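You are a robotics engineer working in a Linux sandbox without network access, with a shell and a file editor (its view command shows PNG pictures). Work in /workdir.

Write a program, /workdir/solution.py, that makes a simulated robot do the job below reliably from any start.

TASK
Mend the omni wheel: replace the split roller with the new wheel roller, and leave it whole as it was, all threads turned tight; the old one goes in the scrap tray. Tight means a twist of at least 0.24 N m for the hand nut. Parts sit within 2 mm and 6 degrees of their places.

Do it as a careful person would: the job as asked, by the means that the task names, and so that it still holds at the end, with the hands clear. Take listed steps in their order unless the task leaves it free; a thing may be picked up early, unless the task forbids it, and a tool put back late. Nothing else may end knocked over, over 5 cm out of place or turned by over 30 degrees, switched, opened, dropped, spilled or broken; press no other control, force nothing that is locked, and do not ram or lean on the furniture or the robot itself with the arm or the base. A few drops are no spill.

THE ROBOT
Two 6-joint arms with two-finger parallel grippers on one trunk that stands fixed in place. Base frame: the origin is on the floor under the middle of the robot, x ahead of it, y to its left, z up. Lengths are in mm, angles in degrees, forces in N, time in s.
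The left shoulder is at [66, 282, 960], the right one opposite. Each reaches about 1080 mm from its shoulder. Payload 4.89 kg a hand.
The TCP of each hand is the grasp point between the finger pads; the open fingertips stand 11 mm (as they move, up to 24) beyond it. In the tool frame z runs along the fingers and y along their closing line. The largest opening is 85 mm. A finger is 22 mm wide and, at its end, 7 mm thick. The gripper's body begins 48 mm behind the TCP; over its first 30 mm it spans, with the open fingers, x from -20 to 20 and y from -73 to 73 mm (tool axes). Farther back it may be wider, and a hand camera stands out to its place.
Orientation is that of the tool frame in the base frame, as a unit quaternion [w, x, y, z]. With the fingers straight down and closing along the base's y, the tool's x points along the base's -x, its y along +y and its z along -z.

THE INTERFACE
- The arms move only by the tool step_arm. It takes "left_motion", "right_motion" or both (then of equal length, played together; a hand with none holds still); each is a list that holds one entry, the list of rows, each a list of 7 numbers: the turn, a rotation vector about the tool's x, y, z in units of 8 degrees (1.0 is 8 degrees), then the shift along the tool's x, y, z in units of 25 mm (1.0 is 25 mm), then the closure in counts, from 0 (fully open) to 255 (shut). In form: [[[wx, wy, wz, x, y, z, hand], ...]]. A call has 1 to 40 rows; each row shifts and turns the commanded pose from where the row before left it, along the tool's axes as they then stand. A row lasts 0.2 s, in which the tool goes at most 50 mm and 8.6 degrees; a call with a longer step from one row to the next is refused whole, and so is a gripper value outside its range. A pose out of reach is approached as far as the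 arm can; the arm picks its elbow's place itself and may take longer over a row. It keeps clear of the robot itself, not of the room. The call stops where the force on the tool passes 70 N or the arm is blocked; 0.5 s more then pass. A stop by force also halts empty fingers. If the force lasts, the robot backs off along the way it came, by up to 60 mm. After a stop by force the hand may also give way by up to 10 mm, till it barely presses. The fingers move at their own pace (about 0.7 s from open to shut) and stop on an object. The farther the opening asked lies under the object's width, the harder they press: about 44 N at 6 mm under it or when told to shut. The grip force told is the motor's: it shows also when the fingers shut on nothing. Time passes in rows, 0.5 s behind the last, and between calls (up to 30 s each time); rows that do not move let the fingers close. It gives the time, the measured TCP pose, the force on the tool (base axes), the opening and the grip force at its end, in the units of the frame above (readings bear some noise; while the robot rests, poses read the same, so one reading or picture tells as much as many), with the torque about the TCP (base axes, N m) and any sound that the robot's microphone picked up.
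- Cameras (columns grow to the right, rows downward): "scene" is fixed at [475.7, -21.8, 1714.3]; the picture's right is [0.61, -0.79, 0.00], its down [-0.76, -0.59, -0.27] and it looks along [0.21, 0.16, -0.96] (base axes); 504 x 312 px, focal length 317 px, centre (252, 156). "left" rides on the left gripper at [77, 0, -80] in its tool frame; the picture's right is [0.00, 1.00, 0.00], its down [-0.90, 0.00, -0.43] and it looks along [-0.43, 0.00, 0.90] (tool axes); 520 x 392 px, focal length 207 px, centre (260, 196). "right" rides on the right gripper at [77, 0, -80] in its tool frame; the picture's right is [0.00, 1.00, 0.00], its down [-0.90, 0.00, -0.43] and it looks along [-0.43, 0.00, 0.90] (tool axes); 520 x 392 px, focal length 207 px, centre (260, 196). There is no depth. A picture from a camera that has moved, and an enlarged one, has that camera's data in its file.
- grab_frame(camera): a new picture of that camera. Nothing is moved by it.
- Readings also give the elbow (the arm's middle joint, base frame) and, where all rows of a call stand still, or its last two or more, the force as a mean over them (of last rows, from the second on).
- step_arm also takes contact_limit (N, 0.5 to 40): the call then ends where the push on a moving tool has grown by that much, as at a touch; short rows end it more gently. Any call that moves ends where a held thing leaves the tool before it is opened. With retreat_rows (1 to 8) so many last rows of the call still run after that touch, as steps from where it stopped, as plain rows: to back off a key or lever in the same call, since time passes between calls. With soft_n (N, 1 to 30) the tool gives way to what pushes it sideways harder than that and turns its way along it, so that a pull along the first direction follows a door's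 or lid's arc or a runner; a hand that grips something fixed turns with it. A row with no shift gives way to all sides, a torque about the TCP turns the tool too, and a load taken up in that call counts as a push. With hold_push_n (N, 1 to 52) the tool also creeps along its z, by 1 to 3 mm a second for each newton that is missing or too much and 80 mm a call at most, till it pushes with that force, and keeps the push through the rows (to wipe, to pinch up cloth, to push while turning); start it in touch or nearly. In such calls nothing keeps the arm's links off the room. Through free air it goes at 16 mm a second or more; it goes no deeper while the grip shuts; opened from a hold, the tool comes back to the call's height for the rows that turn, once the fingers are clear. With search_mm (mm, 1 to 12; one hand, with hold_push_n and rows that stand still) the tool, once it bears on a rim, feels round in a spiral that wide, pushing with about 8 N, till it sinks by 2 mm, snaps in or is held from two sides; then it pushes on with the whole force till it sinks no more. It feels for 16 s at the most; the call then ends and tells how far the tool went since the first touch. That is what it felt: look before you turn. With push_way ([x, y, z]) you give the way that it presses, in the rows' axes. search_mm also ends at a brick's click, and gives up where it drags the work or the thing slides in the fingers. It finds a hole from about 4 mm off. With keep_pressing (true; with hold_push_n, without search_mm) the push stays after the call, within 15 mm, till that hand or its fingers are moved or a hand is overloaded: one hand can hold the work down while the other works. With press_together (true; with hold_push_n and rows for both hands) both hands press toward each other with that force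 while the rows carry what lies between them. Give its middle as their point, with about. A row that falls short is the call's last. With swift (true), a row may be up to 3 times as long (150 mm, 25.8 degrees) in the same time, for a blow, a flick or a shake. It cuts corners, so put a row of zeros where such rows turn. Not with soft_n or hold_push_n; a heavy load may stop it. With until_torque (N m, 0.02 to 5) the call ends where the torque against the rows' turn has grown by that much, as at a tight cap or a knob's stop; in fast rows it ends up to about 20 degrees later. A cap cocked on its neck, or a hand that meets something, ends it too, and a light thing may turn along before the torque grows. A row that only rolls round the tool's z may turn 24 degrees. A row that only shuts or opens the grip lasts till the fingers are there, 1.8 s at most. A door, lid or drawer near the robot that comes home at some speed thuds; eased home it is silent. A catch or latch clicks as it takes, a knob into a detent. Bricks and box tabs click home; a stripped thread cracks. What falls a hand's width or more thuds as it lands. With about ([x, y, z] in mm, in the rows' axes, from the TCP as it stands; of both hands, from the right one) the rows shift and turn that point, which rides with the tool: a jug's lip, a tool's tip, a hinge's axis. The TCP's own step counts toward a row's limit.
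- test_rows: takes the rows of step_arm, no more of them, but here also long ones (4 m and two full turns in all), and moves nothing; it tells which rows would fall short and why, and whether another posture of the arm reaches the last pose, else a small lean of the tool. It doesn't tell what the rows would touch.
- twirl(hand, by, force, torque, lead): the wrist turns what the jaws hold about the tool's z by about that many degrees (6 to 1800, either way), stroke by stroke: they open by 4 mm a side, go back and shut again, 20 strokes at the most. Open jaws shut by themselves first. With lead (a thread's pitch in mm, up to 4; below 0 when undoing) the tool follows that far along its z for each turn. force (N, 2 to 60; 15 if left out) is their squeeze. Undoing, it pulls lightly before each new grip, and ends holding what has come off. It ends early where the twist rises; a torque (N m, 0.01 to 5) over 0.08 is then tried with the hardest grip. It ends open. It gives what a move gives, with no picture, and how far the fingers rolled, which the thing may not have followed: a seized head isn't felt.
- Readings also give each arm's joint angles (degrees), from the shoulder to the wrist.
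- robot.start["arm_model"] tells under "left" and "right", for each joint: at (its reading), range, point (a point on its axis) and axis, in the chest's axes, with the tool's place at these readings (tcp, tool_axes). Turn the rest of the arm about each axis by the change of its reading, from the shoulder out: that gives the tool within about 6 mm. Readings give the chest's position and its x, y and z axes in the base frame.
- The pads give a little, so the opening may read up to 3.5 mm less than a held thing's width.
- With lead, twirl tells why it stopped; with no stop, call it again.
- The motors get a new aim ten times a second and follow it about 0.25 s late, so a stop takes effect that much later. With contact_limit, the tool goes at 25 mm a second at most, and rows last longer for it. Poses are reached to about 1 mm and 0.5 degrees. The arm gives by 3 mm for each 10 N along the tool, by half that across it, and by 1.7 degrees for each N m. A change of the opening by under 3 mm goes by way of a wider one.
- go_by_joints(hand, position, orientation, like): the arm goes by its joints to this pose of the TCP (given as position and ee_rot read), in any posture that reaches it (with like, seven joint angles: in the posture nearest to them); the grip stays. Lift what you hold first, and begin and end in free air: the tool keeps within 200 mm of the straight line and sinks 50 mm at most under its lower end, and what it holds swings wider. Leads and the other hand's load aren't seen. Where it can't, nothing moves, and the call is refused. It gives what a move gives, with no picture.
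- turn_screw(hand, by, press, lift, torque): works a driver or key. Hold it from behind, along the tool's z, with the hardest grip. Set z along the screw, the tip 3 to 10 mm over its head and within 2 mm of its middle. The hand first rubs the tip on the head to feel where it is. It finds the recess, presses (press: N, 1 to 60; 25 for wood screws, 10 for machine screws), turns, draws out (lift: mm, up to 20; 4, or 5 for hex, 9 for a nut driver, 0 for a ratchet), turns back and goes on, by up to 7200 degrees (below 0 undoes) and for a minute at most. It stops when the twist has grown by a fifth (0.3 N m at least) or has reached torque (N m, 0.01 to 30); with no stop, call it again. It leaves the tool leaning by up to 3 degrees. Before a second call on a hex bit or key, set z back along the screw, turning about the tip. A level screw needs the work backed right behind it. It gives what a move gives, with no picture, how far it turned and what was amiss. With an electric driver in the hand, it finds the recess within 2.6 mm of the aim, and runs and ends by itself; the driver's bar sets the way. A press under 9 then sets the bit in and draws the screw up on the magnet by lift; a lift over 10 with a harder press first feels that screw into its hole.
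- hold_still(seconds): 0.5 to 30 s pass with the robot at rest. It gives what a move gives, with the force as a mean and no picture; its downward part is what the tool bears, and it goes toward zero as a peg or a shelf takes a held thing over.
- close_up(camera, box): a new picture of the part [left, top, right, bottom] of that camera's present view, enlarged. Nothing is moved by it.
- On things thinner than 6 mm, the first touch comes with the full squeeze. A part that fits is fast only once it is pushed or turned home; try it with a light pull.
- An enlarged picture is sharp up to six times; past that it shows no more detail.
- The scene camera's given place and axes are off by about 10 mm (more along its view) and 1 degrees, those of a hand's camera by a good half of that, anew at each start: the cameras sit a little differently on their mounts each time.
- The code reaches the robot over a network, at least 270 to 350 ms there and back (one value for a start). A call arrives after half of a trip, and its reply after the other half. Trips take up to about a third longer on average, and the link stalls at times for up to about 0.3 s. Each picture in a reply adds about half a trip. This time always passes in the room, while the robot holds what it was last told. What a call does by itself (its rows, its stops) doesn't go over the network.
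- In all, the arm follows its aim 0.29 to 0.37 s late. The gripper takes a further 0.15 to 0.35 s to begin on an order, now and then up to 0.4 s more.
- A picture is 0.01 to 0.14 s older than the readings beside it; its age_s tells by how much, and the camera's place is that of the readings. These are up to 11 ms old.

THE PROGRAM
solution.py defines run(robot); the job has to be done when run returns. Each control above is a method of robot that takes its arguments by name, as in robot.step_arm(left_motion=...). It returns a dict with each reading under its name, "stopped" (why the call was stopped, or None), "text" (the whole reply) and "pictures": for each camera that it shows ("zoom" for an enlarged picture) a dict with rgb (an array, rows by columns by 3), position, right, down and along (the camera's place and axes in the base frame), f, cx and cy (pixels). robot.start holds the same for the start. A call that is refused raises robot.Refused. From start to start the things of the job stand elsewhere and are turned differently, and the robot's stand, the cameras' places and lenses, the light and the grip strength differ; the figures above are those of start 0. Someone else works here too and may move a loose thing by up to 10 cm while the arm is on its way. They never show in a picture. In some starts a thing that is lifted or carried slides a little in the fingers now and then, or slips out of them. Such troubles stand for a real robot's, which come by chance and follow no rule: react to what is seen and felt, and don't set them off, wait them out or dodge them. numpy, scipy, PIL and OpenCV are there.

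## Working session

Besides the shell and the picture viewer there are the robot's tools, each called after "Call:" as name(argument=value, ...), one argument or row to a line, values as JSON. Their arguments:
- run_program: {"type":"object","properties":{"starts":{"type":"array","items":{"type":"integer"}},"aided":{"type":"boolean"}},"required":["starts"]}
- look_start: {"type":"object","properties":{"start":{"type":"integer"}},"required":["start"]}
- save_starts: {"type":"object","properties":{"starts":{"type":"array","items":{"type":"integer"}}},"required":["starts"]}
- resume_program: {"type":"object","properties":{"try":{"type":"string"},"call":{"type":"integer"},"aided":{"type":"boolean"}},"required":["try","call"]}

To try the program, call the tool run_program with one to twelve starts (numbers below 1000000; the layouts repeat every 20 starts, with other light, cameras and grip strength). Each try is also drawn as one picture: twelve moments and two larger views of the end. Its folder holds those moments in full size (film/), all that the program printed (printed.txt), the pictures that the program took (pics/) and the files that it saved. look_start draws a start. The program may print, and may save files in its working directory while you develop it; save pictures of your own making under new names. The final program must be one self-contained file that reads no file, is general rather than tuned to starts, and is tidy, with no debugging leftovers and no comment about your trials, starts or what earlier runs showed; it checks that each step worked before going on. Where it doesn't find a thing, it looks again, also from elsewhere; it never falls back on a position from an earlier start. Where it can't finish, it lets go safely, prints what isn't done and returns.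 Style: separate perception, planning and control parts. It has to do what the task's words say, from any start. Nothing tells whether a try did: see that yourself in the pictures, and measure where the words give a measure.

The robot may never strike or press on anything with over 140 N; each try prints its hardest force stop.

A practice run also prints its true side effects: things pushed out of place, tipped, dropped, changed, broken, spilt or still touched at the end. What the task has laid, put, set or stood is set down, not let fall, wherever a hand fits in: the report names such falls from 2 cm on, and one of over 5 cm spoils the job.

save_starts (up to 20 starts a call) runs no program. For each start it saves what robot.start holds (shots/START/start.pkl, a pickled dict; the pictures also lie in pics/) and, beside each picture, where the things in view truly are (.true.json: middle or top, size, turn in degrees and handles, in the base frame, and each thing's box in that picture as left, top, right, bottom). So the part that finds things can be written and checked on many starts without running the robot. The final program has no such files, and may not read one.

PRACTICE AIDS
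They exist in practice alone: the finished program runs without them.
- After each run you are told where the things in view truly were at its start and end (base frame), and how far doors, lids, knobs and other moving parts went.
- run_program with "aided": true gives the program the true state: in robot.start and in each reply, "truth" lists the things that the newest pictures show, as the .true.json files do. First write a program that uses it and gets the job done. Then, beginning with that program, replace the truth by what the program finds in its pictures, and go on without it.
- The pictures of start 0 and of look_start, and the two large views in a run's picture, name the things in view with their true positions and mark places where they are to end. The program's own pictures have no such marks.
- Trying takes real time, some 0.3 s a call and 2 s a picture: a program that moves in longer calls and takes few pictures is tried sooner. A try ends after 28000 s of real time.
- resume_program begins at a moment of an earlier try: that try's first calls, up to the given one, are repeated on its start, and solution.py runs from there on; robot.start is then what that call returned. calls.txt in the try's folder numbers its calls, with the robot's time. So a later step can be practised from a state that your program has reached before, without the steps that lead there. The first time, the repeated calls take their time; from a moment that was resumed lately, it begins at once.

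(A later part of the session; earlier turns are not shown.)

```bash
cd /workdir && ls && wc -l src/* && cat src/00_head.py src/10_parts.py
```

```text
an1.py
b.sh
ed.py
ev.py
lg.py
lib0.py
lint.py
main.py
mk.sh
mock.py
mont.py
pics
pk.py
rect.py
runs
shots
solution.py
src
start0
t2.py
t3.py
t4.py
t5.py
t6.py
t7.py
t_cal.py
t_dim.py
t_dim2.py
t_lib.py
tools_list.py
v
vw.py
x_dbg.py
x_full.py
x_main.py
x_util.py
  119 src/00_head.py
  121 src/10_parts.py
  360 src/20_vision.py
   64 src/30_plan.py
  129 src/40_hand.py
  540 src/50_job.py
 1333 total
"""Replace the split roller of an omni wheel.

One hand (the worker) strips the wheel, swaps the roller and builds the wheel up
again; the other (the helper) holds the wheel down while the cap is pulled off.
Lengths are in mm, angles in degrees, forces in N, torques in N m.
"""
from dataclasses import dataclass, replace
from functools import partial

import cv2
import numpy as np
from scipy import ndimage
from scipy.optimize import least_squares
from scipy.spatial.transform import Rotation

UP = np.array([0.0, 0.0, 1.0])
SHUT = 255.0
MOST_ROWS = 40


class Failure(Exception):
    """A step could not be done."""


class Mishap(Exception):
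    """A part slipped or did not get to its place; it has to be found and taken again."""


# =============================================================================
# Geometry
# =============================================================================

def turn(axis, degrees):
    return Rotation.from_euler(axis, degrees, degrees=True).as_matrix()


def heading(degrees):
    return turn("z", degrees)[:, 0]


def bearing(vector):
    return float(np.degrees(np.arctan2(vector[1], vector[0])))


def nearest(angle, to, period=360.0):
    """The angle, shifted by whole periods to lie as near as it can to another."""
    return to + (angle - to + period / 2) % period - period / 2


def flat_distance(a, b):
    return float(np.hypot(a[0] - b[0], a[1] - b[1]))


def passing_distance(start, end, point):
    """How near the straight way from start to end comes to a point, seen from above."""
    way = at_height(end - start, 0)
    return flat_distance(start + way * np.clip((point - start) @ way / (way @ way + 1e-9), 0, 1), point)


def at_height(point, z):
    return np.array([point[0], point[1], z], float)


@dataclass(frozen=True)
class Pose:
    """A frame in the base frame: its origin p and its axes, the columns of R."""
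    p: np.ndarray
    R: np.ndarray

    @staticmethod
    def level(p, yaw=0.0):
        return Pose(np.array(p, float), turn("z", yaw))

    @property
    def yaw(self):
        return bearing(self.R[:, 0])

    @property
    def tilt(self):
        return float(np.degrees(np.arccos(np.clip(self.R[2, 2], -1, 1))))

    def __matmul__(self, other):
        return Pose(self.outer(other.p), self.R @ other.R)

    def inverse(self):
        return Pose(-self.p @ self.R, self.R.T)

    def outer(self, points):
        return np.asarray(points) @ self.R.T + self.p

    def inner(self, points):
        return (np.asarray(points) - self.p) @ self.R

    def shifted(self, offset):
        return Pose(self.p + offset, self.R)

    def no_lower_than(self, z):
        return Pose(at_height(self.p, max(self.p[2], z)), self.R)

    def nudged(self, step):
        """Shifted by step[:3] and turned by the rotation vector step[3:], in its own axes."""
        return self @ Pose(np.array(step[:3], float),
                           Rotation.from_rotvec(step[3:], degrees=True).as_matrix())


def fingertip(width):
    """How far the fingertips stand beyond the TCP at this opening."""
    return float(np.interp(width, [0, 28, 36, 45, 57, 70, 85], [24, 24, 23.2, 21.9, 19.5, 16, 11]))


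def tool_at(point, yaw, pitch=0.0):
    """The tool pointing down; its camera is behind it as it heads along yaw."""
    return Pose(np.array(point, float), turn("z", yaw) @ np.diag([-1.0, 1.0, -1.0]) @ turn("y", pitch))


def closure_for(width):
    return float(np.clip(3 * (85.2 - width), 0, SHUT))


# =============================================================================
# The parts
# =============================================================================

class Shape:
    """A body lofted through closed rings of points."""

    def __init__(self, rings, top_rim_only=False):
        self.rings = np.array(rings, float)
        self.top_rim_only = top_rim_only
        self.along = np.roll(self.rings, -1, axis=1) - self.rings
        self.middles = self.rings + self.along / 2
        self.across = np.diff(self.rings, axis=0)
        axis = self.rings[-1].mean(0) - self.rings[0].mean(0)
        end = np.broadcast_to(axis, self.rings[:1].shape)
        walls = np.cross(self.along[:-1], np.diff(self.middles, axis=0))
        normals = np.concatenate([-end, walls, end])
        self.normals = normals / np.linalg.norm(normals, axis=-1, keepdims=True)

    def outline(self, eye):
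        """Points, directions and outward normals of the edges that bound it, seen from eye."""
        sight = eye - self.middles
        below = np.sum(self.normals[:-1] * sight, -1) > 0
        above = np.sum(self.normals[1:] * sight, -1) > 0
        rim = below != above
        if self.top_rim_only:
            facing = np.sum(self.normals[-2] * sight[-1], -1) / np.linalg.norm(sight[-1], axis=-1)
            rim[:-1] = False
            rim[-1] |= facing > 0.2
            return self.middles[rim], self.along[rim], self.normals[:-1][rim]
        walls, before = self.normals[1:-1], np.roll(self.normals[1:-1], 1, axis=1)
        points = self.rings[:-1] + self.across / 2
        side = ((np.sum(walls * (eye - points), -1) > 0)
                != (np.sum(before * (eye - points), -1) > 0))
        return (np.concatenate([self.middles[rim], points[side]]),
                np.concatenate([self.along[rim], self.across[side]]),
                np.concatenate([(self.normals[:-1] + self.normals[1:])[rim], (walls + before)[side]]))


def ring(radius, z, count=72):
    """A level ring; radius is a number or a function of the angle."""
    angles = np.arange(count) * 360.0 / count
    r = radius(angles) if callable(radius) else radius
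    return np.stack([r * np.cos(np.radians(angles)), r * np.sin(np.radians(angles)),
                     np.full(count, float(z))], -1)


def spoked_ring(z):
    """The outline that hub and cover share; the x axis passes through a roller's bay."""
    corners = np.array([(68.3, -17.75), (52.3, -17.75), (37.0, -11.45), (37.0, 11.45), (52.3, 17.75),
                        (68.3, 17.75), *(70.65 * heading(a)[:2] for a in (18.5, 22.5, 26.5)),
                        (turn("z", 45) @ [68.3, -17.75, 0])[:2]])
    bay = np.concatenate([np.linspace(a, b, int(np.linalg.norm(b - a) / 2) + 1, endpoint=False)
                          for a, b in zip(corners, corners[1:])])
    bay = np.column_stack([bay, np.full(len(bay), float(z))])
    return np.concatenate([bay @ turn("z", 45 * k).T for k in range(8)])


def nut_ring(z, inset=0.0):
    return ring(lambda a: 17.2 + 0.65 * np.cos(np.radians(12 * a)) - inset, z, 144)


def sprocket_ring(z):
    return ring(lambda a: np.interp(abs(nearest(a, 0, 22.5)), [0, 2.8, 5.6, 8.4, 11.25],
                                    [28.0, 25.3, 23.7, 23.2, 22.85]), z, 128)


def oblong(length, width):
    return np.array([[1, 1, 0], [-1, 1, 0], [-1, -1, 0], [1, -1, 0]]) * [length / 2, width / 2, 0]


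@dataclass(frozen=True, eq=False)
class Part:
    """What is known of a thing. Its origin is the middle of its underside, or a roller's middle."""
    name: str
    colour: str
    footprint: np.ndarray        # its outline from above ...
    waist: float                 # ... at this height over the origin
    period: float                # it looks the same when turned by this much
    shape: Shape = None
    width: float = 0.0           # between the fingers
    opening: float = 0.0         # of the fingers as they come down round it
    grip: float = 0.0            # the TCP's height over the origin
    seat: Pose = None            # its place in the hub's frame
    underside: float = 0.0       # how far it reaches below the origin

    @property
    def radius(self):
        return float(np.linalg.norm(self.footprint[:, :2], axis=1).max())


BARREL = Shape([ring(10.9 - 1.9 * t * t, 16.2 * t, 48)[:, [2, 0, 1]] for t in np.linspace(-1, 1, 25)])

CAP = Part("hub cap", "red", ring(11, 0), 7, 360,
           Shape([ring(10.9, z) for z in np.linspace(1, 11, 10)] + [ring(9.95, 13.7)]),
           width=22, opening=36, grip=26.5, seat=Pose.level([0, 0, 49.5]))
NUT = Part("hand nut", "yellow", nut_ring(0), 9, 30,
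           Shape([nut_ring(3.4, 1.1), nut_ring(4.5), nut_ring(8.7), nut_ring(12.9), nut_ring(14, 1.1)]),
           width=35.3, opening=48, grip=26.5, seat=Pose.level([0, 0, 34]))
SPROCKET = Part("sprocket", "black", sprocket_ring(0), 2, 22.5,
                Shape([sprocket_ring(1), sprocket_ring(3)]),
                width=30, opening=42, grip=30, seat=Pose.level([0, 0, 18]))
COVER = Part("cover", "grey", spoked_ring(0), 5, 45,
             Shape([spoked_ring(0), spoked_ring(7)], top_rim_only=True),
             width=40, opening=52, grip=32.5, seat=Pose.level([0, 0, 0]))
NEW_ROLLER = Part("new roller", "green", oblong(33, 20), 0, 180, BARREL,
                  width=21.5, opening=29, grip=21.5, seat=Pose.level([62, 0, -3], 90), underside=11)
OLD_ROLLER = replace(NEW_ROLLER, name="split roller", colour="olive")
HUB = Part("hub", "grey", spoked_ring(0), 0, 45,
           Shape([spoked_ring(-8), spoked_ring(0)], top_rim_only=True))
TRAY = Part("scrap tray", "red", oblong(110, 90), 24, 180)

HUB_HEIGHT = 27.0        # of the hub's top face, the origin of its frame, over the bench
SHAFT_LENGTH = 58.0      # over that face
CRADLE_HEIGHT = 17.0     # of the new roller's middle over the bench
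CRADLE_RADIUS = 33.0
TRAY_FLOOR = 4.0
CAP_TOP = 64.2
THREAD_LENGTH = 10.5
```

```bash
cd /workdir && cat src/20_vision.py
```

```text
# =============================================================================
# Perception
# =============================================================================

BENCH_RGB = np.array([200.0, 165.0, 112.0])   # every picture is balanced so that the bench looks so
CONTRAST = {                                  # colour mixes that are high on a part, nil on the bench
    "grey": np.array([0.15, -0.86, 1.0]),
    "green": np.array([-0.60, 1.0, -0.40]),
    "red": np.array([0.60, -1.0, 0.40]),
    "yellow": np.array([0.05, 0.62, -1.0]),
    "black": np.array([-0.4, -0.4, -0.2]),
    "olive": np.array([-1.0, 0.3, 0.2]),
}


def tints(rgb):
    """Logarithms of how much redder, bluer and lighter than the bench a colour is."""
    r, g, b = np.moveaxis(np.log((rgb + 4) / (BENCH_RGB + 4)), -1, 0)
    return r - g, b - g, g


class View:
    """A picture with its camera; for a hand's camera also the tool that may hide things."""

    def __init__(self, picture, tool=None, width=None):
        self.rgb = picture["rgb"].astype(np.float32)
        axes = np.column_stack([picture["right"], picture["down"], picture["along"]])
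        self.told = Pose(np.array(picture["position"], float), Rotation.from_matrix(axes).as_matrix())
        self.camera = self.told
        self.f = picture["f"]
        self.centre = np.array([picture["cx"], picture["cy"]]) - 0.5
        self.tool, self.width = tool, width

    def bench_colour(self):
        """The deepest tan that fills a fair part of the picture, or None."""
        pixels = cv2.blur(self.rgb, (3, 3))[::3, ::3].reshape(-1, 3)
        warm, blue, light = tints(pixels)
        tan = (abs(warm) < 0.18) & (light > -0.8)
        levels = np.arange(-0.2, 0.2, 0.01)
        shares = np.array([np.mean(tan & (abs(blue - level) < 0.025)) for level in levels])
        peaks = (shares > 0.035) & (shares == ndimage.maximum_filter1d(shares, 9))
        if not peaks.any():
            return None
        return np.median(pixels[tan & (abs(blue - levels[peaks][0]) < 0.035)], axis=0)

    def balance(self, bench_rgb):
        if bench_rgb is not None:
            self.rgb *= (BENCH_RGB / bench_rgb).astype(np.float32)
        return self

    def project(self, points):
        local = self.camera.inner(points)
        return self.f * local[..., :2] / np.maximum(local[..., 2:], 1.0) + self.centre

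    def sample(self, image, pixels):
        grid = pixels.astype(np.float32)
        return cv2.remap(image, grid[..., 0], grid[..., 1], cv2.INTER_LINEAR,
                         borderMode=cv2.BORDER_REPLICATE)

    def sees(self, points):
        """Which points lie in the picture and are not behind the gripper."""
        pixels = self.project(points)
        seen = np.all((pixels > 2) & (pixels < np.array(self.rgb.shape[1::-1]) - 3), -1)
        if self.tool is None:
            return seen
        eye, local = self.tool.inner(self.camera.p), self.tool.inner(points)
        tip, run = fingertip(self.width), np.maximum(eye[0] - local[..., 0], 1e-3)
        for x in (-12.0, -6.0, 0.0, 6.0, 12.0):
            crossing = eye + (local - eye) * ((eye[0] - x) / run)[..., None]
            back, out = tip - crossing[..., 2], abs(crossing[..., 1]) - self.width / 2
            finger = (back > -1) & (out > -0.7) & (out < 9 + np.maximum(0.7 * back, 2 * back - 45))
            seen &= ~((finger | (back > 55)) & (local[..., 0] < x))
        return seen


class Map:
    """Views laid out on a level plane, x along the columns and y along the rows."""

    def __init__(self, views, middle, radius, cell):
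        steps = np.arange(-radius, radius + cell / 2, cell)
        x, y = np.meshgrid(steps, steps)
        self.cell = cell
        self.points = np.stack([x, y, 0 * x], -1) + middle
        self.seen = np.array([view.sees(self.points) for view in views])
        layers = []
        for view in views:
            blur = view.f * cell / np.linalg.norm(view.camera.p - middle) / 3
            picture = cv2.GaussianBlur(view.rgb, (0, 0), max(blur, 0.3))
            layers.append(view.sample(picture, view.project(self.points)))
        self.warm, self.blue, self.light = tints(np.array(layers))

    def mask(self, colour):
        """At each place, the share of the views which show that colour there."""
        warm, blue, light = self.warm, self.blue, self.light
        shows = {
            "bench": (abs(warm) < 0.1) & (blue < 0.12) & (blue > -0.25) & (light > -0.7),
            "green": (warm < -0.45) & (blue < 0.25),
            "red": (warm > 0.42) & (blue > -0.05),
            "yellow": (blue < -0.5) & (warm > -0.1) & (warm < 0.4),
            "grey": (blue > 0.17) & (warm > -0.4) & (warm < 0.05) & (light > -0.9),
            "black": (light < -1.0) & (abs(warm) < 0.45),
            "olive": (light < -0.6) & (warm < -0.04) & (warm > -0.45) & (blue < 0.25),
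        }[colour]
        return np.sum(shows & self.seen, 0) / np.maximum(np.sum(self.seen, 0), 1)

    def distance(self, point):
        return np.linalg.norm(self.points[..., :2] - point[:2], axis=-1)

    def share(self, mask, kernel):
        """At each place, the share of the kernel's cells that the mask fills."""
        return cv2.filter2D(mask.astype(np.float32), -1, kernel / kernel.sum(),
                            borderType=cv2.BORDER_CONSTANT)

    def band(self, inner, outer):
        steps = np.arange(-int(outer / self.cell), int(outer / self.cell) + 1) * self.cell
        r = np.hypot(*np.meshgrid(steps, steps))
        return ((r >= inner) & (r <= outer)).astype(np.float32)

    def stencil(self, outline, yaw, radius):
        half = int(radius / self.cell)
        corners = (outline @ turn("z", yaw).T)[:, :2] / self.cell + half
        return cv2.fillPoly(np.zeros((2 * half + 1,) * 2, np.float32),
                            [np.round(corners * 16).astype(np.int32)], 1.0, shift=4)

    def peak(self, score):
        index = np.unravel_index(np.argmax(score), score.shape)
        return float(score[index]), self.points[index].copy()


@dataclass
class Edges:
    """Points of a shape with the pixels where their edges were found."""
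    points: np.ndarray
    pixels: np.ndarray
    normals: np.ndarray
    sought: int

    def misses(self, view, pose):
        return np.sum((view.project(pose.outer(self.points)) - self.pixels) * self.normals, -1)


def find_edges(view, part, pose, reach):
    """Seek the part's outline in the picture, up to reach (mm) from where the pose puts it."""
    points, along, outward = part.shape.outline(pose.inner(view.camera.p))
    seen = view.sees(pose.outer(points))
    points, along, outward = points[seen], along[seen], outward[seen]
    if len(points) < 8:
        return Edges(np.zeros((0, 3)), np.zeros((0, 2)), np.zeros((0, 2)), 8)
    pixels = view.project(pose.outer(points))
    normals = (view.project(pose.outer(points + 0.1 * along)) - pixels)[:, ::-1] * [1, -1]
    normals /= np.linalg.norm(normals, axis=1, keepdims=True) + 1e-9
    out = view.project(pose.outer(points + 0.1 * outward)) - pixels
    normals *= np.sign(np.sum(normals * out, 1))[:, None]

    span = max(2.5, reach * view.f / np.linalg.norm(pose.p - view.camera.p))
    steps = np.arange(-np.ceil(span) - 3, np.ceil(span) + 3.1, 0.5)
    image = view.rgb @ CONTRAST[part.colour].astype(np.float32)
    lines = view.sample(image, pixels[:, None] + steps[:, None] * normals[:, None])
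    fall = -ndimage.gaussian_filter1d(lines, 1.6, axis=1, order=1, mode="nearest")
    crest = (fall > np.roll(fall, 1, 1)) & (fall >= np.roll(fall, -1, 1)) & (abs(steps) <= span)
    best = np.argmax(crest * fall * (1 - 0.4 * (steps / span) ** 2).clip(0), 1).clip(1, len(steps) - 2)
    index = np.arange(len(points))
    before, top, after = (fall[index, best + k] for k in (-1, 0, 1))
    good = crest[index, best] & (top > max(0.6, 0.3 * np.percentile(top, 75)))
    shift = steps[best] + 0.25 * (after - before) / np.maximum(2 * top - before - after, 1e-6)
    return Edges(points[good], (pixels + shift[:, None] * normals)[good], normals[good], len(points))


LEVEL = np.array([9.0, 9.0, 0.02, 0.01, 0.01, 9.0])      # how freely a fit may shift and turn a pose
ANY_HEIGHT = np.array([9.0, 9.0, 9.0, 0.01, 0.01, 9.0])
ON_SHAFT = np.array([0.3, 0.3, 9.0, 0.01, 0.01, 9.0])
ANY_POSE = np.full(6, 9.0)


def fit_pose(view, part, guess, freedom=LEVEL, reaches=(3.0, 1.5, 0.7, 0.5)):
    """Fit the part to the picture; gives the pose and the share of its outline that agrees."""
    step = np.zeros(6)
    for reach in reaches:
        edges = find_edges(view, part, guess.nudged(step), reach)
        if len(edges.points) < 8:
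            return guess, 0.0
        scale = max(0.4, 0.3 * reach * view.f / np.linalg.norm(guess.p - view.camera.p))

        def residuals(x):
            return np.concatenate([tempered(edges.misses(view, guess.nudged(x)), scale), x / freedom])

        step = least_squares(residuals, step, x_scale=np.minimum(freedom, 1.0), max_nfev=12).x
    pose = guess.nudged(step)
    return pose, float(np.sum(abs(edges.misses(view, pose)) < 1.0) / edges.sought)


def agreement(view, part, pose, reach):
    """How much of the part's outline has an edge near it, nearer ones counting for more."""
    edges = find_edges(view, part, pose, reach)
    misses = edges.misses(view, pose) * np.linalg.norm(pose.p - view.camera.p) / view.f
    return float(np.sum(1 - np.minimum(abs(misses) / reach, 1)) / edges.sought)


def tempered(misses, scale):
    """Residuals whose squares grow only slowly for outliers."""
    return np.sign(misses) * scale * np.sqrt(np.log1p((misses / scale) ** 2))


def match_part(views, part, middle, radius, cell, shunned=(), surround=None):
    """The score and level pose of the likeliest patch of the part's colour and outline.

    Shunned are (point, radius) pairs; surround is the colour that the patch has to lie amid.
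    """
    chart = Map(views, middle + part.waist * UP, radius + part.radius + 32, cell)
    mask, handicap = chart.mask(part.colour), 9.0 * (chart.distance(middle) > radius)
    for point, keep_off in shunned:
        handicap += 9.0 * (chart.distance(point) < keep_off)
    if surround:
        amid = chart.share(chart.mask(surround), chart.band(part.radius + 16, part.radius + 30))
        handicap += 2 * np.maximum(0.55 - amid, 0)
    found = []
    for yaw in np.arange(0, part.period, part.period / 15) if part.period in (45, 180) else [0.0]:
        inside = chart.stencil(part.footprint, yaw, part.radius + 12)
        gap = ndimage.distance_transform_edt(inside == 0) * cell
        halo = ((gap > 4) & (gap < 11)).astype(np.float32)
        score, point = chart.peak(chart.share(mask, inside) - chart.share(mask, halo) - handicap)
        found.append((score, Pose.level(point - part.waist * UP, yaw)))
    return max(found, key=lambda item: item[0])


def measure_part(view, part, near, radius):
    """The exact pose of a part that lies level within radius of a pose, or None."""
    score, rough = match_part([view], part, near.p, radius, 1.0)
    yaws = np.arange(4) * part.period / 4 if part.period < 45 else [0.0]
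    guesses = [near] + [Pose.level(rough.p, rough.yaw + yaw) for yaw in yaws if score > 0.3]
    pose, share = max((fit_pose(view, part, guess) for guess in guesses), key=lambda fit: fit[1])
    yaw = near.yaw if part is CAP else nearest(pose.yaw, near.yaw, part.period)
    return Pose.level(pose.p, yaw) if share > 0.4 else None


def measure_on_shaft(view, part, seat):
    """The pose of a part that is on the shaft, at its seat or higher, or None."""
    yaws = [0.0] if part is CAP else np.arange(0, part.period, 7.5)
    guesses = [Pose.level(seat.p + height * UP, seat.yaw + yaw)
               for height in np.arange(0, SHAFT_LENGTH + 1 - part.seat.p[2], 4) for yaw in yaws]
    likeliest = sorted(guesses, key=lambda guess: -agreement(view, part, guess, 2.0))[:4]
    pose, share = max((fit_pose(view, part, guess, ON_SHAFT) for guess in likeliest), key=lambda fit: fit[1])
    if share < 0.4 or flat_distance(pose.p, seat.p) > 3 or pose.p[2] < seat.p[2] - 3:
        return None
    height = pose.p[2] if pose.p[2] > seat.p[2] + 2 else seat.p[2]
    return Pose.level(at_height(seat.p, height), nearest(pose.yaw, seat.yaw, part.period))


def measure_held(view, part, expected):
    """The pose of the part in the fingers: as high and level as expected unless it clearly slid."""
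    kept, kept_share = fit_pose(view, part, expected)
    slid, slid_share = max((fit_pose(view, part, expected.nudged([0, 0, -drop, 0, 0, 0]), ANY_POSE)
                            for drop in (0, 4, 8)), key=lambda fit: fit[1])
    change = kept.inverse() @ slid
    if slid_share > max(kept_share + 0.15, 0.4) and (abs(change.p[2]) > 2 or change.tilt > 6):
        return slid
    return kept if kept_share > 0.25 else expected


def spot_wheel(view, bench_z):
    """The score and place of the likeliest ring of green rollers amid bare bench."""
    chart = Map([view], np.array([650.0, 0.0, bench_z + HUB_HEIGHT]), 620, 4.0)
    green = chart.mask("green")
    rollers = np.minimum(chart.share(green, chart.band(50, 74)), 0.45)
    amid = np.minimum(chart.share(chart.mask("bench"), chart.band(82, 104)), 0.6)
    return chart.peak(rollers * amid / 0.27 - 2 * chart.share(green, chart.band(0, 36)))


def measure_wheel(view, near, heights=(0.0,)):
    """The pose of the closed wheel near a point, and the share of the cover's rim that agrees."""
    found = []
    for height in heights:
        chart = Map([view], near + (height + COVER.waist) * UP, 115, 1.5)
        grey, green = chart.mask("grey"), chart.mask("green")
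        for yaw in range(0, 45, 3):
            spokes = chart.stencil(COVER.footprint, yaw, 72)
            score, point = chart.peak(chart.share(grey, spokes * chart.band(40, 72))
                                      + chart.share(green, (1 - spokes) * chart.band(52, 72)))
            found.append((score, Pose.level(point - COVER.waist * UP, yaw)))
    likeliest = sorted(found, key=lambda item: -item[0])[:len(heights)]
    return max((fit_pose(view, COVER, pose, ANY_HEIGHT, (5.0, 3.0, 1.5, 0.7, 0.5))
                for _, pose in likeliest), key=lambda fit: fit[1])


def calibrate(views, poses, height=None):
    """Find the error of the camera's mount and the wheel's pose that make all the views agree.

    poses holds the wheel's pose as each view alone shows it; height is its z if that is known.
    Also gives the share of the cover's rim that agrees.
    """
    rough = Pose.level(np.mean([pose.p for pose in poses], 0), poses[0].yaw)
    cameras = [view.camera for view in views]
    edges = [find_edges(view, COVER, Pose.level(pose.p, nearest(pose.yaw, rough.yaw, 45)), 0.6)
             for view, pose in zip(views, poses)]

    def wheel_for(x):
        for view, camera in zip(views, cameras):
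            view.camera = camera.nudged(x[:6])
        return rough.nudged([*x[6:8], x[8] if height is None else height - rough.p[2], 0, 0, x[9]])

    def misses(x):
        wheel = wheel_for(x)
        return np.concatenate([found.misses(view, wheel) for view, found in zip(views, edges)])

    x = np.zeros(10)
    for scale in (5.0, 0.5, 0.5, 0.5):
        x = least_squares(lambda x: np.concatenate([tempered(misses(x), scale), x / 30]), x, max_nfev=25).x
        edges = [find_edges(view, COVER, wheel_for(x), 0.6) for view in views]
    return x[:6], wheel_for(x), np.sum(abs(misses(x)) < 1.0) / sum(found.sought for found in edges)


def green_shares(views, hub):
    """How much green each of the eight bays shows, beginning at the hub's x axis."""
    chart = Map(views, hub.p + 5 * UP, 80, 1.5)
    green = chart.mask("green")
    return np.array([green[chart.distance(hub.outer(62 * heading(45 * bay))) < 7].mean()
                     for bay in range(8)])


class Eye:
    """A hand's camera, with what has been learnt of its mount and its colours."""

    def __init__(self, hand):
        self.hand = hand
        self.whole = View(hand.robot.start["pictures"][hand.side])
        self.mount = hand.pose.inverse() @ self.whole.told
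        self.mount_error = np.zeros(6)
        self.bench_rgb = self.whole.bench_colour()
        self.sightings = []

    def look(self, point=None, radius=0.0):
        """A new view: the whole picture, or one enlarged round a point."""
        hand = self.hand
        if point is None:
            reply = hand.robot.grab_frame(camera=hand.side)
        else:
            reply = hand.robot.close_up(camera=hand.side, box=self.box(point, radius))
        view = View(next(iter(reply["pictures"].values())), hand.pose, hand.width)
        self.sightings.append((hand.pose, view.told.p))
        if point is None and view.bench_colour() is not None:
            self.bench_rgb = view.bench_colour()
        return self.correct(view.balance(self.bench_rgb))

    def box(self, point, radius):
        self.whole.camera = (self.hand.pose @ self.mount).nudged(self.mount_error)
        size = np.array(self.whole.rgb.shape[1::-1])
        depth = self.whole.camera.inner(point)[2]
        half = size / 2 * np.clip(2 * radius * self.whole.f / depth / size[1], 0.2, 1.0)
        middle = np.clip(self.whole.project(point), half, size - half)
        return [int(round(edge)) for edge in (*(middle - half), *(middle + half))]

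    def correct(self, view):
        """Allow for the mount's error, and for the steady shift between camera and arm readings."""
        design = np.vstack([np.hstack([tool.R, np.eye(3)[:, :2]]) for tool, _ in self.sightings])
        gaps = np.concatenate([place - tool.outer(self.mount.p) for tool, place in self.sightings])
        shift = np.linalg.solve(design.T @ design + 0.01 * np.eye(5), design.T @ gaps)[3:]
        view.camera = Pose(view.told.p - [*shift, 0], view.told.R).nudged(self.mount_error)
        return view
```

```bash
cd /workdir && cat src/30_plan.py src/40_hand.py
```

```text
# =============================================================================
# Planning
# =============================================================================

USUAL_BENCH_Z = 740.0    # where the search for the wheel begins
HIGH_Z = 1095.0          # the hands are over everything that stands on the bench
HOLD_DOWN_WIDTH = 64.0
STACK = (CAP, NUT, SPROCKET, COVER)
WHEEL_TOUR = ((150, 0, 50, 230), (150, 0, 0, 180), (60, 0, 0, 180), (0, 20, -30, 190),
              (-30, 0, 0, 180), (-120, 0, 0, 180), (-120, -10, -50, 230))


def viewpoint(hand, point, swing, pitch, aside, distance):
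    """The tool pose from which the camera looks at the point; swing is from the easy yaw."""
    yaw = hand.easy_yaw(point) + hand.sign * swing
    axes = tool_at(point, yaw, pitch).R
    camera = point + aside * heading(yaw + 90) - distance * axes @ [-0.431, 0, 0.902]
    return Pose(camera - axes @ [77, 0, -80], axes)


def parking_pose(hand):
    return tool_at([420, 400 * hand.sign, HIGH_Z], 0)


def grasp_pose(hand, part, pose):
    """Where the tool takes the part: a roller across its barrel, the nut by two lobes a side."""
    yaw = hand.easy_yaw(pose.p)
    if part.shape is BARREL:
        yaw = nearest(pose.yaw, yaw, 180)
    elif part is NUT:
        yaw = nearest(pose.yaw + NUT.period / 2, yaw, NUT.period)
    return tool_at(pose.p + part.grip * UP, yaw)


def hold_down_pose(helper, hub):
    """The helper leans in from its side, its open fingertips on the cover beside the sprocket."""
    yaw = -45.0 * helper.sign
    axes = tool_at(hub.p, yaw, -47).R
    return Pose(hub.p + 7.5 * UP - 8 * heading(yaw) - axes @ [11, 0, fingertip(HOLD_DOWN_WIDTH)], axes)


def choose_spots(views, hand, wheel, things, parts):
    """For each part a place on bare bench near the wheel, with room for the hand all round.

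    things are (point, radius) pairs of the low things known. Whatever else isn't bench may be
    tall or may be the bench's edge, and gets a wider berth.
    """
    chart = Map(views, wheel, 420, 4.0)
    bare = ndimage.binary_closing(chart.mask("bench") > 0.4, iterations=1)
    room = np.full(bare.shape, np.inf)
    for point, radius in things:
        bare |= chart.distance(point) < radius + 18
        room = np.minimum(room, chart.distance(point) - radius)
    berth = ndimage.distance_transform_edt(bare) * chart.cell
    reach = chart.distance(hand.base)
    effort = 0.05 * chart.distance(wheel) + np.maximum(400 - reach, 0) + np.maximum(reach - 880, 0)
    spots = {}
    for part in sorted(parts, key=lambda part: -part.radius):
        spare = np.minimum(berth - max(80, part.radius + 25), room - max(52, part.radius + 15))
        _, spots[part] = chart.peak(np.minimum(spare, 8) - effort)
        room = np.minimum(room, chart.distance(spots[part]) - part.radius)
    return spots


# =============================================================================
# Control
# =============================================================================

class Hand:
    """One arm with its gripper. It keeps the newest readings."""

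    def __init__(self, robot, side):
        self.robot, self.side = robot, side
        self.sign = 1 if side == "left" else -1
        self.base = np.array([60.0, 420.0 * self.sign, 0.0])
        self.load = None
        self.note(robot.start)
        self.closure = closure_for(self.width)

    def note(self, reply):
        side = self.side
        w, x, y, z = reply[f"{side}_ee_rot"]
        self.pose = Pose(np.array(reply[f"{side}_position"], float),
                         Rotation.from_quat([x, y, z, w]).as_matrix())
        self.width = reply[f"{side}_width"]
        self.force = np.array(reply[f"{side}_ft_force"])
        self.twist = reply[f"{side}_ft_torque"][2]
        self.stopped = reply["stopped"]
        self.heard_snap = "snap" in reply["text"]

    def easy_yaw(self, point):
        """The yaw that puts the wrist in the middle of its range over this point."""
        lean = np.degrees(np.arcsin(133 / flat_distance(point, self.base)))
        return bearing(point - self.base) + self.sign * lean

    def yaw_at(self, pose):
        return nearest(bearing(pose.R[:, 1]) - 90, self.easy_yaw(pose.p))

    @property
    def yaw(self):
        return self.yaw_at(self.pose)

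    def play(self, rows, **options):
        rows = [[*map(float, row), self.closure] for row in rows]
        self.note(self.robot.step_arm(**{f"{self.side}_motion": [rows]}, **options))
        if self.load and self.width < self.load.width - 9:
            lost, self.load = self.load, None
            raise Mishap(f"the {lost.name} is not in the fingers")

    def rows_through(self, poses):
        steps = [a.inverse() @ b for a, b in zip([self.pose, *poses], poses)]
        return [[*Rotation.from_matrix(s.R).as_rotvec(degrees=True) / 8, *s.p / 25] for s in steps]

    def line(self, start, end, stride):
        """Poses from start to end; the yaw goes round the way that the wrist allows."""
        swing = self.yaw_at(end) - self.yaw_at(start)
        lean = Rotation.from_matrix((turn("z", swing) @ start.R).T @ end.R).as_rotvec(degrees=True)
        count = int(max(np.linalg.norm(end.p - start.p) / stride,
                        np.hypot(swing, np.linalg.norm(lean)) / 8.2)) + 1
        return [Pose(start.p + t * (end.p - start.p), turn("z", t * swing) @ start.R)
                .nudged([0, 0, 0, *t * lean]) for t in np.arange(1, count + 1) / count]

    def move(self, *waypoints):
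        """Go through the waypoints in straight lines and come to rest."""
        stride, poses = 30.0 if self.load else 45.0, []
        for start, end in zip([self.pose, *waypoints], waypoints):
            poses += self.line(start, end, stride) + [end]
        poses.append(waypoints[-1])
        for _ in range(10):
            batch, poses = poses[:MOST_ROWS], poses[MOST_ROWS:]
            self.play(self.rows_through(batch))
            if self.stopped and "left the tool" not in self.stopped:
                raise Failure(f"the {self.side} arm was held up: {self.stopped}")
            if self.stopped:     # fingers that spring back from a touch also end a call
                reached = np.argmin([np.linalg.norm(pose.p - self.pose.p) for pose in batch])
                poses = self.line(self.pose, batch[reached], stride) + batch[reached + 1:] + poses
            if not poses:
                break
        if np.linalg.norm(self.pose.p - waypoints[-1].p) > 20:
            raise Failure(f"the {self.side} arm can't reach {waypoints[-1].p.round()}")

    def feel_to(self, target, newtons=5):
        """Go slowly to the target; tells whether something was touched on the way."""
        self.play(self.rows_through(self.line(self.pose, target, 5.0)[:MOST_ROWS]), contact_limit=newtons)
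        return bool(self.stopped)

    def settle(self, target):
        """Take out the last millimetre or two; rows under a held push run true."""
        for _ in range(3):
            self.play(self.rows_through(self.line(self.pose, target, 5.0)), hold_push_n=1)
            if flat_distance(self.pose.p, target.p) < 0.45 and abs(self.pose.p[2] - target.p[2]) < 0.9:
                return

    def press(self, newtons, rows, line=None, way=-UP, **options):
        """Creep up or down, at 0.4 mm a row for each newton, till the push is that strong.

        It first lines up over the pose given as line, or else gives way to what pushes it aside.
        """
        line = line or self.pose.shifted(0.15 * self.force)
        poses = self.line(self.pose, Pose(at_height(line.p, self.pose.p[2]), line.R), 5.0)
        poses = (poses + poses[-1:] * rows)[:MOST_ROWS]
        self.play(self.rows_through(poses), hold_push_n=newtons,
                  push_way=[float(c) for c in way @ self.pose.R], **options)

    def creep(self, distance, newtons, line=None):
        """Press on for as long as it takes to rise by that distance, or to sink if it's negative."""
        self.press(newtons, int(abs(distance) / (0.4 * newtons)) + 3, line, np.sign(distance) * UP)

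    def rest(self, rows=1, **options):
        self.play([[0] * 6] * rows, **options)

    def roll(self, degrees, rate, **options):
        """Turn about the upright tool, anticlockwise from above, by rate degrees a row."""
        count = int(abs(degrees) / rate) + 1
        self.play([[0, 0, -degrees / count / 8, 0, 0, 0]] * count, **options)

    def set_opening(self, width):
        """The fingers go to this opening during the next move."""
        self.load, self.closure = None, closure_for(width)

    def release(self, width):
        """Ease off any push, then open."""
        self.press(1, 3)
        self.set_opening(width)
        self.rest()

    def grip(self, part):
        self.load, self.closure = part, SHUT
        self.rest()
        if abs(self.width - part.width) > 3.5:
            raise Mishap(f"the fingers didn't close on the {part.name}")
```

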